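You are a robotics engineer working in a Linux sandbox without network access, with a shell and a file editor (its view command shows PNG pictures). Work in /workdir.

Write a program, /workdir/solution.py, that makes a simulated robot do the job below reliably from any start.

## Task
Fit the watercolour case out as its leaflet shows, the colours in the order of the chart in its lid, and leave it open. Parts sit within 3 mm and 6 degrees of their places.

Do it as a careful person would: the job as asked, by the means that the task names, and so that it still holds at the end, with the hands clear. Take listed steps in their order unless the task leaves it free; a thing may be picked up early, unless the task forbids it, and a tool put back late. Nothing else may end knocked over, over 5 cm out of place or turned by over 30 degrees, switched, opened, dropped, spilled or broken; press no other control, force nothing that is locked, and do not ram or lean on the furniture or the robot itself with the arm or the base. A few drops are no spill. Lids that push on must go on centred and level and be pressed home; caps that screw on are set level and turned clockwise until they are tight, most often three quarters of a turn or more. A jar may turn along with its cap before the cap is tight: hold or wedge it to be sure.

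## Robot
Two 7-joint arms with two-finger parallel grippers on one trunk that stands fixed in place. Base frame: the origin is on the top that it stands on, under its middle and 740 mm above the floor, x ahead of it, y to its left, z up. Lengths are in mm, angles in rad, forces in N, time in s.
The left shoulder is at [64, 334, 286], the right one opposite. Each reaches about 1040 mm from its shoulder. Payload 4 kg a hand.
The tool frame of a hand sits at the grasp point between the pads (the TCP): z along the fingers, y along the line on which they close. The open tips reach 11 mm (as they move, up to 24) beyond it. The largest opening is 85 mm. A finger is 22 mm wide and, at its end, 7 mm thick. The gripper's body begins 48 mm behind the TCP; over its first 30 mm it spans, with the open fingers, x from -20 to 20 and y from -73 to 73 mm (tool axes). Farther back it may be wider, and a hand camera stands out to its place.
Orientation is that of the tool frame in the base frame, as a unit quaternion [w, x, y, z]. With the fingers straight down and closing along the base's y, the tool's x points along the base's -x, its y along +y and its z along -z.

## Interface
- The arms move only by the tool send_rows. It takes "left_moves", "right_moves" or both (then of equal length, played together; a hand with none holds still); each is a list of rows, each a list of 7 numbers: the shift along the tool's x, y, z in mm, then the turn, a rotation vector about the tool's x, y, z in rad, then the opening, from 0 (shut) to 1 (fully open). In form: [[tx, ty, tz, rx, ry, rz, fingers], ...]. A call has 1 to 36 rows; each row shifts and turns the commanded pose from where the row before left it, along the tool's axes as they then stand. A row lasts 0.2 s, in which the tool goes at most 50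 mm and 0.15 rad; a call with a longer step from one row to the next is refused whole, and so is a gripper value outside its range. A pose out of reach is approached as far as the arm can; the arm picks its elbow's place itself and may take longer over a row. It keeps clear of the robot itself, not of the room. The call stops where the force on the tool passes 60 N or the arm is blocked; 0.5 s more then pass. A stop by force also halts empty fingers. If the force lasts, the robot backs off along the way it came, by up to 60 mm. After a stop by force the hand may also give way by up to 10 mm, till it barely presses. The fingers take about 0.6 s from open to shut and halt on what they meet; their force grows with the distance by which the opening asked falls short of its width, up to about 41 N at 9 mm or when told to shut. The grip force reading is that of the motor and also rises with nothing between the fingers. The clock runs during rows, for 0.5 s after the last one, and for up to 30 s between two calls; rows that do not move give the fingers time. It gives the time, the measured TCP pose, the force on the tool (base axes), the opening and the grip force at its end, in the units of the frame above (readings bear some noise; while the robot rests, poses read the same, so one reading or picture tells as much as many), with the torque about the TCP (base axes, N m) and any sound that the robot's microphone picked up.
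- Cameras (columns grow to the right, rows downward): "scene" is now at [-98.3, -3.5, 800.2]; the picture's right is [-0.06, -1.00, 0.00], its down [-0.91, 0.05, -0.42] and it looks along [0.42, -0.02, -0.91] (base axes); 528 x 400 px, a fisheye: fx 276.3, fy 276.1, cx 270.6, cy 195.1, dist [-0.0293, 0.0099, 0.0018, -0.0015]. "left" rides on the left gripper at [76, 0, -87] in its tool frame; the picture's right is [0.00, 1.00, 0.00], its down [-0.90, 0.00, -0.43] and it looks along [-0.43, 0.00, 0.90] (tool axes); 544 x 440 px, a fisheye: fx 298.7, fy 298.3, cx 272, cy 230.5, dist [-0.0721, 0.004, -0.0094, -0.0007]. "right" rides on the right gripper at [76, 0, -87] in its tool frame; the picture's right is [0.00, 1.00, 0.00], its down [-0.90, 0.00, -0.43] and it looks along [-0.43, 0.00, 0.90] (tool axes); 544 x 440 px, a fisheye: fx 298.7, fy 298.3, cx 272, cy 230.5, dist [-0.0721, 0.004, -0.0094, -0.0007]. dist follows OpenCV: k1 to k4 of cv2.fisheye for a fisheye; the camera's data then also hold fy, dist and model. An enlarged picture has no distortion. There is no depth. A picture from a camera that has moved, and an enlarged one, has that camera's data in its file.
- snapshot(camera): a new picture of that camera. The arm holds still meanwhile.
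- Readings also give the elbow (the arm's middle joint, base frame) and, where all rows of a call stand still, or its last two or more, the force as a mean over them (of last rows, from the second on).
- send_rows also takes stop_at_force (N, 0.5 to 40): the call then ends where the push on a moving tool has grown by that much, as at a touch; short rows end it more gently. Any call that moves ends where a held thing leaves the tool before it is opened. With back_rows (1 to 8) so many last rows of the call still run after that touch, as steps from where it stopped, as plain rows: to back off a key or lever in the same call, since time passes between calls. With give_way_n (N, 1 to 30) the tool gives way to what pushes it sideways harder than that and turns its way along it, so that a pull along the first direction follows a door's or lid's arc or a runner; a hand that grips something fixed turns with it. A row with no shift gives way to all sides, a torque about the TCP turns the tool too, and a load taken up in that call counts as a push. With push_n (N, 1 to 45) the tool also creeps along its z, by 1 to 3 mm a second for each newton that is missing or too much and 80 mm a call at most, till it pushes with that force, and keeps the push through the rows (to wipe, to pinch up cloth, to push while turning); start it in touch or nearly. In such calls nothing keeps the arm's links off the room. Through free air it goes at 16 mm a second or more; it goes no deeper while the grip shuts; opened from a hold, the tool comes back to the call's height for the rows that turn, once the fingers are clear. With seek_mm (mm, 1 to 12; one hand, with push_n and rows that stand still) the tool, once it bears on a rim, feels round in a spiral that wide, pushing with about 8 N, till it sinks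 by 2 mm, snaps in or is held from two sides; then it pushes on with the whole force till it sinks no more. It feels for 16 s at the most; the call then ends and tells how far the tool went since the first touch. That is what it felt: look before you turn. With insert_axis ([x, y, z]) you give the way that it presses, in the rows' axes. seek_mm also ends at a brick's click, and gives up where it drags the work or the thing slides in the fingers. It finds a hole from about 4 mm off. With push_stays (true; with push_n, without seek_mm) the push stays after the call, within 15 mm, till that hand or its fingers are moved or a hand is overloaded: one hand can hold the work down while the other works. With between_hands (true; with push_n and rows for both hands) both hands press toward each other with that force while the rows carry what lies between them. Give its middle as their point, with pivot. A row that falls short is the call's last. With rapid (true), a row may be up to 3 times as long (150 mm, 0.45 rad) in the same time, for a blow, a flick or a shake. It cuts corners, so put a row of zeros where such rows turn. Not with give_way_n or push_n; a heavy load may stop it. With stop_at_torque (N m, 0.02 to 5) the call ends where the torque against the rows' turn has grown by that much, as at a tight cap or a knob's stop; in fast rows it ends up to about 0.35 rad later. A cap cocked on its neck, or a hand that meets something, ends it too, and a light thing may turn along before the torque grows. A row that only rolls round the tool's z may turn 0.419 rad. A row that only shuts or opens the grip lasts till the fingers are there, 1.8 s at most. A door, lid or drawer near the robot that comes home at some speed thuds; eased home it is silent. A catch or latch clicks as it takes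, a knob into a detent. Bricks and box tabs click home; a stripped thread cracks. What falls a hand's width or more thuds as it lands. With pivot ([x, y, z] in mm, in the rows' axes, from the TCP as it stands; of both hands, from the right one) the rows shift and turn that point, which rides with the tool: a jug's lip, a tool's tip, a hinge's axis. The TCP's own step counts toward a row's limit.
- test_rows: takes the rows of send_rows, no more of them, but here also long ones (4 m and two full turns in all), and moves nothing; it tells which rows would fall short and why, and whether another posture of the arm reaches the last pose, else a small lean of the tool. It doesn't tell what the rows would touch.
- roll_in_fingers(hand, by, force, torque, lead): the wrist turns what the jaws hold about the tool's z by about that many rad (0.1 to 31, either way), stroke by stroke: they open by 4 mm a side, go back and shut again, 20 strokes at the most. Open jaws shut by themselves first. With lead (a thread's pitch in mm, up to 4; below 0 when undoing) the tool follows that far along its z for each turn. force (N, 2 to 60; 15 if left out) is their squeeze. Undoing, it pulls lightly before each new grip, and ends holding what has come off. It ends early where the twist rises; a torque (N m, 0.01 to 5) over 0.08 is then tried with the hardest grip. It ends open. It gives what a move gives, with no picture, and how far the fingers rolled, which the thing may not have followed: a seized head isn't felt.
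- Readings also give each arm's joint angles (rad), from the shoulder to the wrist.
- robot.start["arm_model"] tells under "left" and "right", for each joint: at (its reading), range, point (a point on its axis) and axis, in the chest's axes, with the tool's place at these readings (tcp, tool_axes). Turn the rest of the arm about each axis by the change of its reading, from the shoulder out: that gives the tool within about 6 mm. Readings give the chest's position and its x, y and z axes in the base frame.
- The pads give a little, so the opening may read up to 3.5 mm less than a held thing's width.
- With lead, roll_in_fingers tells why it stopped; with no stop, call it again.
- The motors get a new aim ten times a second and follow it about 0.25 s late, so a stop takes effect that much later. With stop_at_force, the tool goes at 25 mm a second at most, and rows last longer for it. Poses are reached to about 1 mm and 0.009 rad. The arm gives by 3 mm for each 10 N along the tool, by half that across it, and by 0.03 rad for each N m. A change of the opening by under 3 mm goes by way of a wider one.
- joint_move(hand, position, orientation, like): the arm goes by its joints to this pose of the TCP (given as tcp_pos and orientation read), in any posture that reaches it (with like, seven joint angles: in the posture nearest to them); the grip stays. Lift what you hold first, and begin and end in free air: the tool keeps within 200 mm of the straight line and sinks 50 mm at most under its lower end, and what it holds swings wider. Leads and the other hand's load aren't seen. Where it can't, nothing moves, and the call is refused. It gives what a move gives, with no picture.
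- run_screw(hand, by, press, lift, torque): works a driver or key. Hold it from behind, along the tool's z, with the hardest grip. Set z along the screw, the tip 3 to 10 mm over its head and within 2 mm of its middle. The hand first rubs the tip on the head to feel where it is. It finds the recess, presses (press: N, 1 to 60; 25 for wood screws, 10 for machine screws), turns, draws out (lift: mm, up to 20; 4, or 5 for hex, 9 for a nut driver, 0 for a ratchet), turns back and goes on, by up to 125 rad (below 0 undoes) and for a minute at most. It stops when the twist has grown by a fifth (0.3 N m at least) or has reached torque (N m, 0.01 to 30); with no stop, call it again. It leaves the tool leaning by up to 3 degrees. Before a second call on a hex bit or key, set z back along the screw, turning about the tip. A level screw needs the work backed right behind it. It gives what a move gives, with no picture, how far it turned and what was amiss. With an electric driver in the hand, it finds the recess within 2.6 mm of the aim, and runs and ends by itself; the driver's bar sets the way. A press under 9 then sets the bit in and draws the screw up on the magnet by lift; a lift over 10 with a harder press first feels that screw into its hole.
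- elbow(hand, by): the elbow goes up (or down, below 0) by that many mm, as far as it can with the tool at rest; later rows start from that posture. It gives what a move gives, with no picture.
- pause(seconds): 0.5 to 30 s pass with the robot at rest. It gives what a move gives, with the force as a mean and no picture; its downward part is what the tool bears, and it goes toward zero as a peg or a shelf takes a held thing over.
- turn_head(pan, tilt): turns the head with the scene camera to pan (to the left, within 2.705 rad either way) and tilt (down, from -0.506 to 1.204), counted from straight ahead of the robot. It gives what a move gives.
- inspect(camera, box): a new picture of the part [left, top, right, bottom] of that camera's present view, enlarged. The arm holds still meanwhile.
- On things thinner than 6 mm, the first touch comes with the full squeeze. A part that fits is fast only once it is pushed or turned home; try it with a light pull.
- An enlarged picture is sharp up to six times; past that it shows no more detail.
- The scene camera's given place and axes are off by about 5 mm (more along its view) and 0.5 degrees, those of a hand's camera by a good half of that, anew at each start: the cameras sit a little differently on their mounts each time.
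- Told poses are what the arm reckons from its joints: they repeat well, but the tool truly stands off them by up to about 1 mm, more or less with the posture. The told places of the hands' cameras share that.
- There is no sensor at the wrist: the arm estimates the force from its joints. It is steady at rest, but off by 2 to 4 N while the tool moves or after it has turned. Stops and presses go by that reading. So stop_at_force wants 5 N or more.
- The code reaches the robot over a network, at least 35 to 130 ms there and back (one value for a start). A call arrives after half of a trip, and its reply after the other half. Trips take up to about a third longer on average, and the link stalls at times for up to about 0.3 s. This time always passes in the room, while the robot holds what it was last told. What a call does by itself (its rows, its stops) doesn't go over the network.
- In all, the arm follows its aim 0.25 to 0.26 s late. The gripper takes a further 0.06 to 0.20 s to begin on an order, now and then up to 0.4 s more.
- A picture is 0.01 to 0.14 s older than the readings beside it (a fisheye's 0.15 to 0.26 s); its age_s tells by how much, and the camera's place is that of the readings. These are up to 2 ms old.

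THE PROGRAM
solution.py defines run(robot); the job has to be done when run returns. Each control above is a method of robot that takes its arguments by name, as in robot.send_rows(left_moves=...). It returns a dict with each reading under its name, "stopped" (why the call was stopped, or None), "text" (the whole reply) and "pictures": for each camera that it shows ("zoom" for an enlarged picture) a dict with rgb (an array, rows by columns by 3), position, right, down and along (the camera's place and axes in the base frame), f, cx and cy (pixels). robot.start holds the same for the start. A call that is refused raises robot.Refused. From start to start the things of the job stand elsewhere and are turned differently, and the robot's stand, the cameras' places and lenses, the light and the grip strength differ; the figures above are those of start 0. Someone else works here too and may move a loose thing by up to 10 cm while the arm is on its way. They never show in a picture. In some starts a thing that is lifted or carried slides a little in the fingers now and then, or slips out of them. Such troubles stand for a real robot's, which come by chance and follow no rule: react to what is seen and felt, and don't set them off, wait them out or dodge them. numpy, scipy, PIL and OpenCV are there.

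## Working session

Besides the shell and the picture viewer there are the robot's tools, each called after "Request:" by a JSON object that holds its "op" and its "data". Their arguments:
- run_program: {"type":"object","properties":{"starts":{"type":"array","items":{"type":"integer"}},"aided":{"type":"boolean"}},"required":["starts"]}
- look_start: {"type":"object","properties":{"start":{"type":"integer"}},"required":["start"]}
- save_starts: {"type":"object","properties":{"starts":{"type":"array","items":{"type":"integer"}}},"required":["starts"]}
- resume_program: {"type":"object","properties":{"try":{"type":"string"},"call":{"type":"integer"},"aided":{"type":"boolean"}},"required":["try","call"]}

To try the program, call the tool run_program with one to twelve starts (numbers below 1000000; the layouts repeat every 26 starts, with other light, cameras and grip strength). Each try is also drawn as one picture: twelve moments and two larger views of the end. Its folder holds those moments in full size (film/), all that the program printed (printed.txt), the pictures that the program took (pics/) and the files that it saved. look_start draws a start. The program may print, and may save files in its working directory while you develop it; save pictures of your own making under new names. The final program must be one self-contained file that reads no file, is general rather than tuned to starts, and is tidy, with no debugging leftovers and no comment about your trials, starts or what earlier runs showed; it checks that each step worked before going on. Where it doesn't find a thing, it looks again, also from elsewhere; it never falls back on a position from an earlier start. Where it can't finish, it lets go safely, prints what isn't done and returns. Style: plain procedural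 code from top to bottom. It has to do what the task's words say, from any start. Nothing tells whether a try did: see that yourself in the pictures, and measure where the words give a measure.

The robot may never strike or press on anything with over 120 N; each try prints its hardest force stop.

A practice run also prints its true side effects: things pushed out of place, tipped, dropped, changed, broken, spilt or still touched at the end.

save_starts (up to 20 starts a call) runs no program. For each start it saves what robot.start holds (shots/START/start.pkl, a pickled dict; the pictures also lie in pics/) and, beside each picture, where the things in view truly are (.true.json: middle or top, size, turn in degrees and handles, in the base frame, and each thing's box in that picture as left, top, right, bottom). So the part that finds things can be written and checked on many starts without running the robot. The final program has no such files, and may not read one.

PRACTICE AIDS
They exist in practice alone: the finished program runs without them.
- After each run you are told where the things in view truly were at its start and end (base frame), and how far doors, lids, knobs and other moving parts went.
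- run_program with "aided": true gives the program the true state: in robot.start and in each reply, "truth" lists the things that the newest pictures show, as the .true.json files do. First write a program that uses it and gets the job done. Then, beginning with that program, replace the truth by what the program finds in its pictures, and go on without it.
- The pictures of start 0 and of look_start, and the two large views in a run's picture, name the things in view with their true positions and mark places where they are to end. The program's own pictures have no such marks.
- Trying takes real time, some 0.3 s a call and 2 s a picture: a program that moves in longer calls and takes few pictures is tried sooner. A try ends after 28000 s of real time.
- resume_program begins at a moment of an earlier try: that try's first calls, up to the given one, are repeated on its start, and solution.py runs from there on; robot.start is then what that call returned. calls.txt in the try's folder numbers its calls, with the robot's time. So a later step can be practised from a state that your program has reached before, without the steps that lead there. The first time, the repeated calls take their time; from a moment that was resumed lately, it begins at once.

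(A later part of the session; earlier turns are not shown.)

View /tmp/m.png

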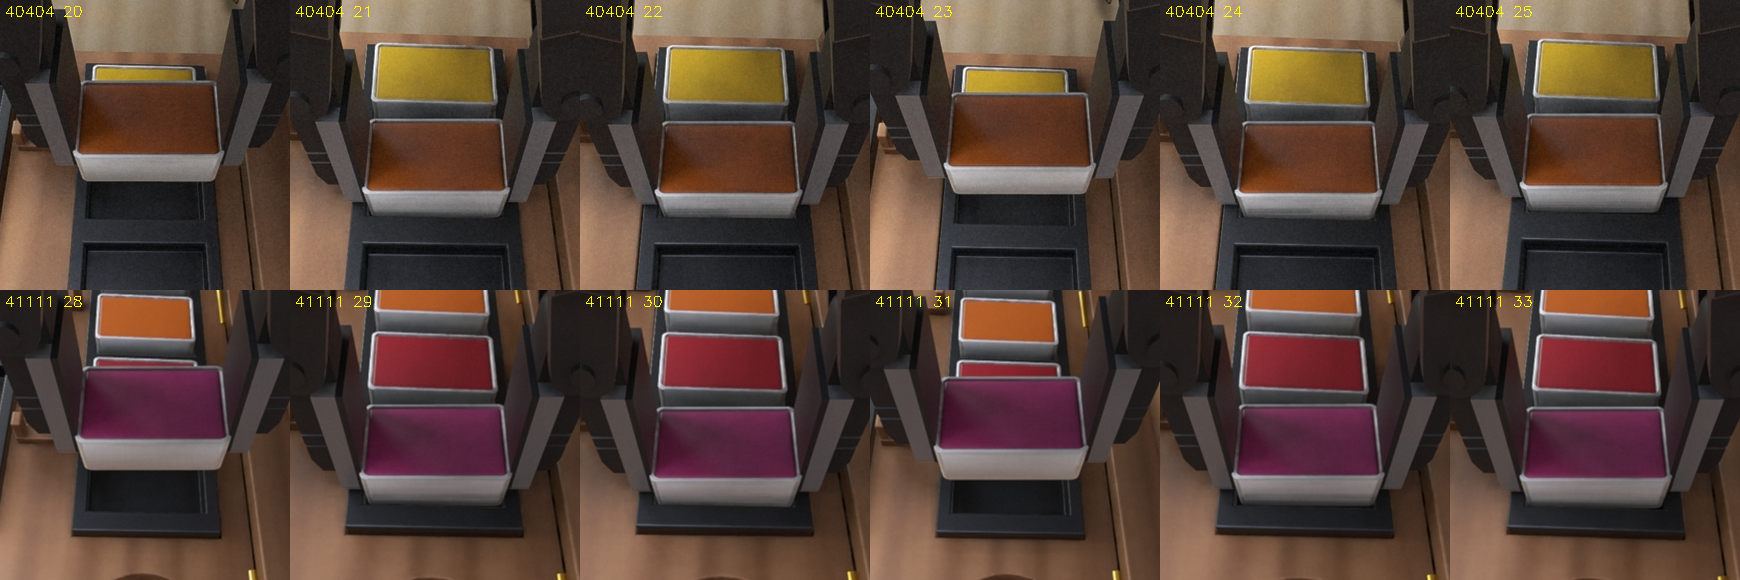

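View /tmp/ends.png

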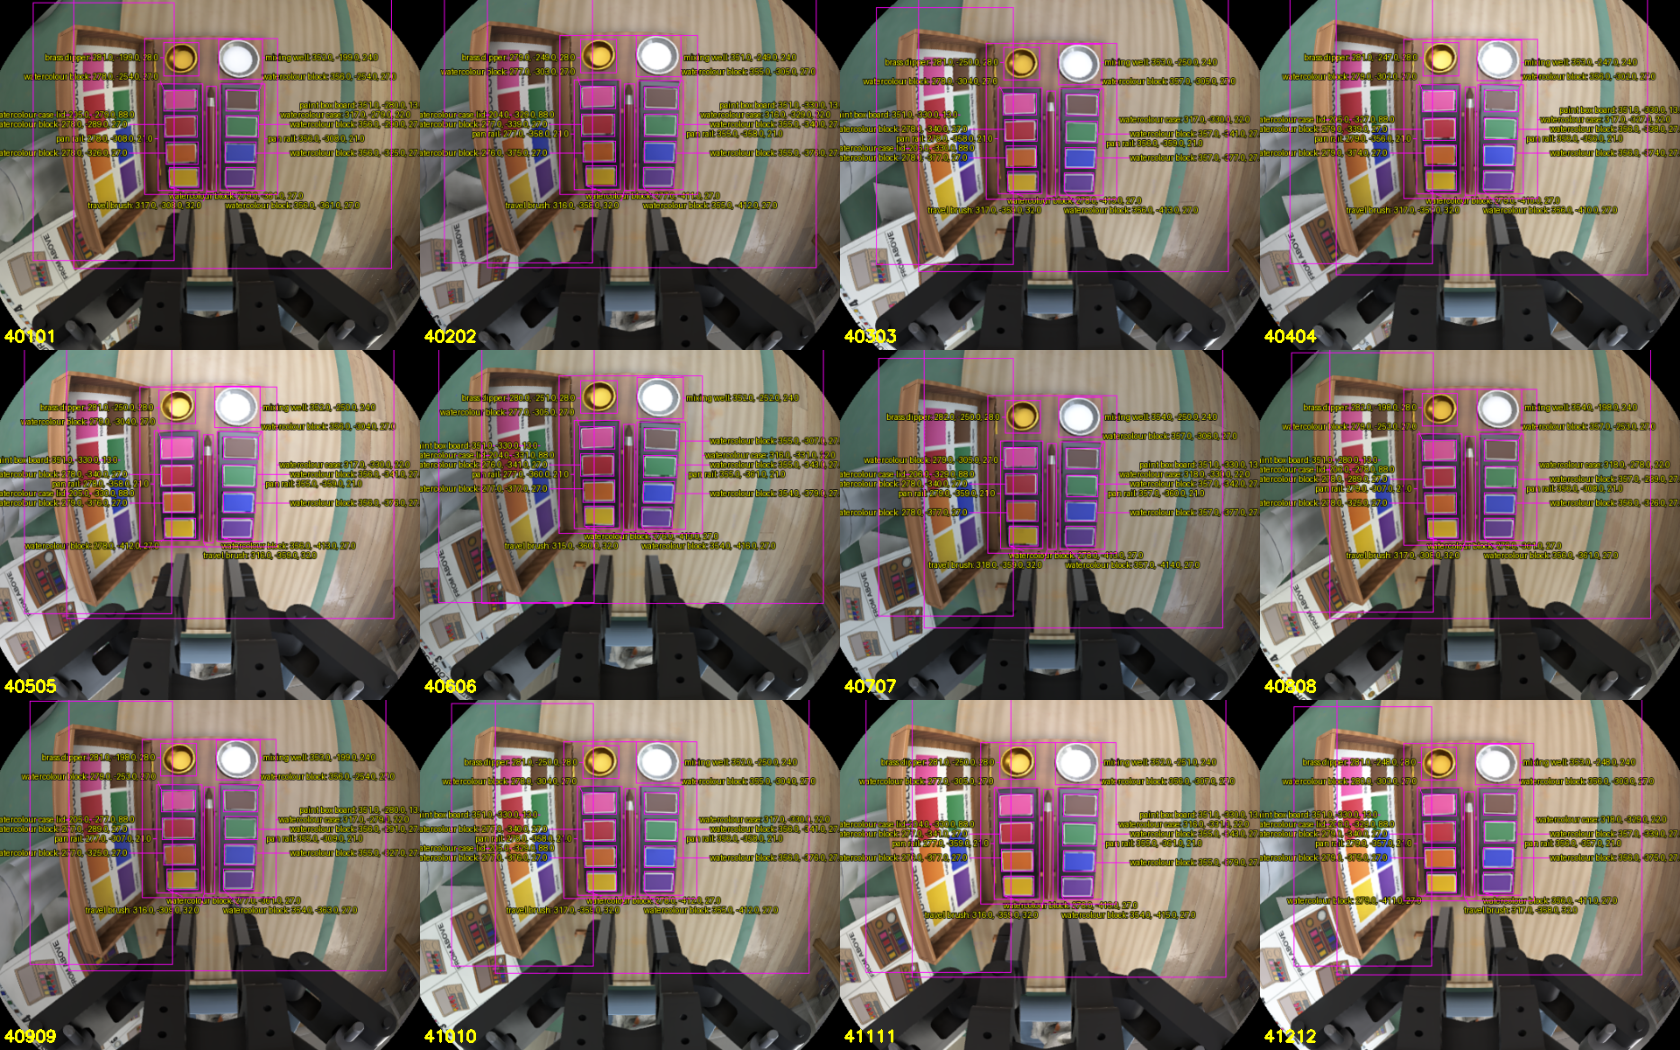

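```bash
cd /workdir; python3 - <<'E'
import re,glob,numpy as np
for d in sorted(glob.glob('runs/036_*')):
    c=[l.split() for l in open(d+'/calls.txt') if re.match(r'\d+ ',l)]
    t=np.array([float(x[1]) for x in c]); n=np.cumsum([x[3]=='inspect' for x in c])
    lone=[(float(t[i]),round(float(t[i]-t[i-1]),1),int(n[i])) for i in range(1,len(c)-1) if c[i-1][3]=='inspect' and c[i+1][3]=='inspect' and c[i][3]=='send_rows' and 9<n[i]<n[-1]-12 and t[i]-t[i-1]>5.5]
    print(d[-5:],int(n[-1]),lone)
E
md5sum solution.py keep/v036/solution.py
```

```text
40101 69 []
40202 69 []
40303 69 []
40404 87 [(129.7, 17.0, 22), (153.3, 17.2, 25), (180.8, 8.2, 29), (366.1, 5.8, 63)]
40505 69 []
40606 82 [(64.9, 6.4, 15), (364.1, 7.4, 66)]
40707 69 []
40808 70 [(320.9, 17.2, 54)]
40909 75 [(72.4, 6.9, 15)]
41010 69 []
41111 87 [(171.7, 17.2, 30), (198.4, 17.0, 33), (227.3, 8.3, 37), (250.6, 7.6, 43)]
41212 76 [(79.2, 7.0, 16)]
fa30714d6906634467b3826d1aebbcd9  solution.py
fa30714d6906634467b3826d1aebbcd9  keep/v036/solution.py
```

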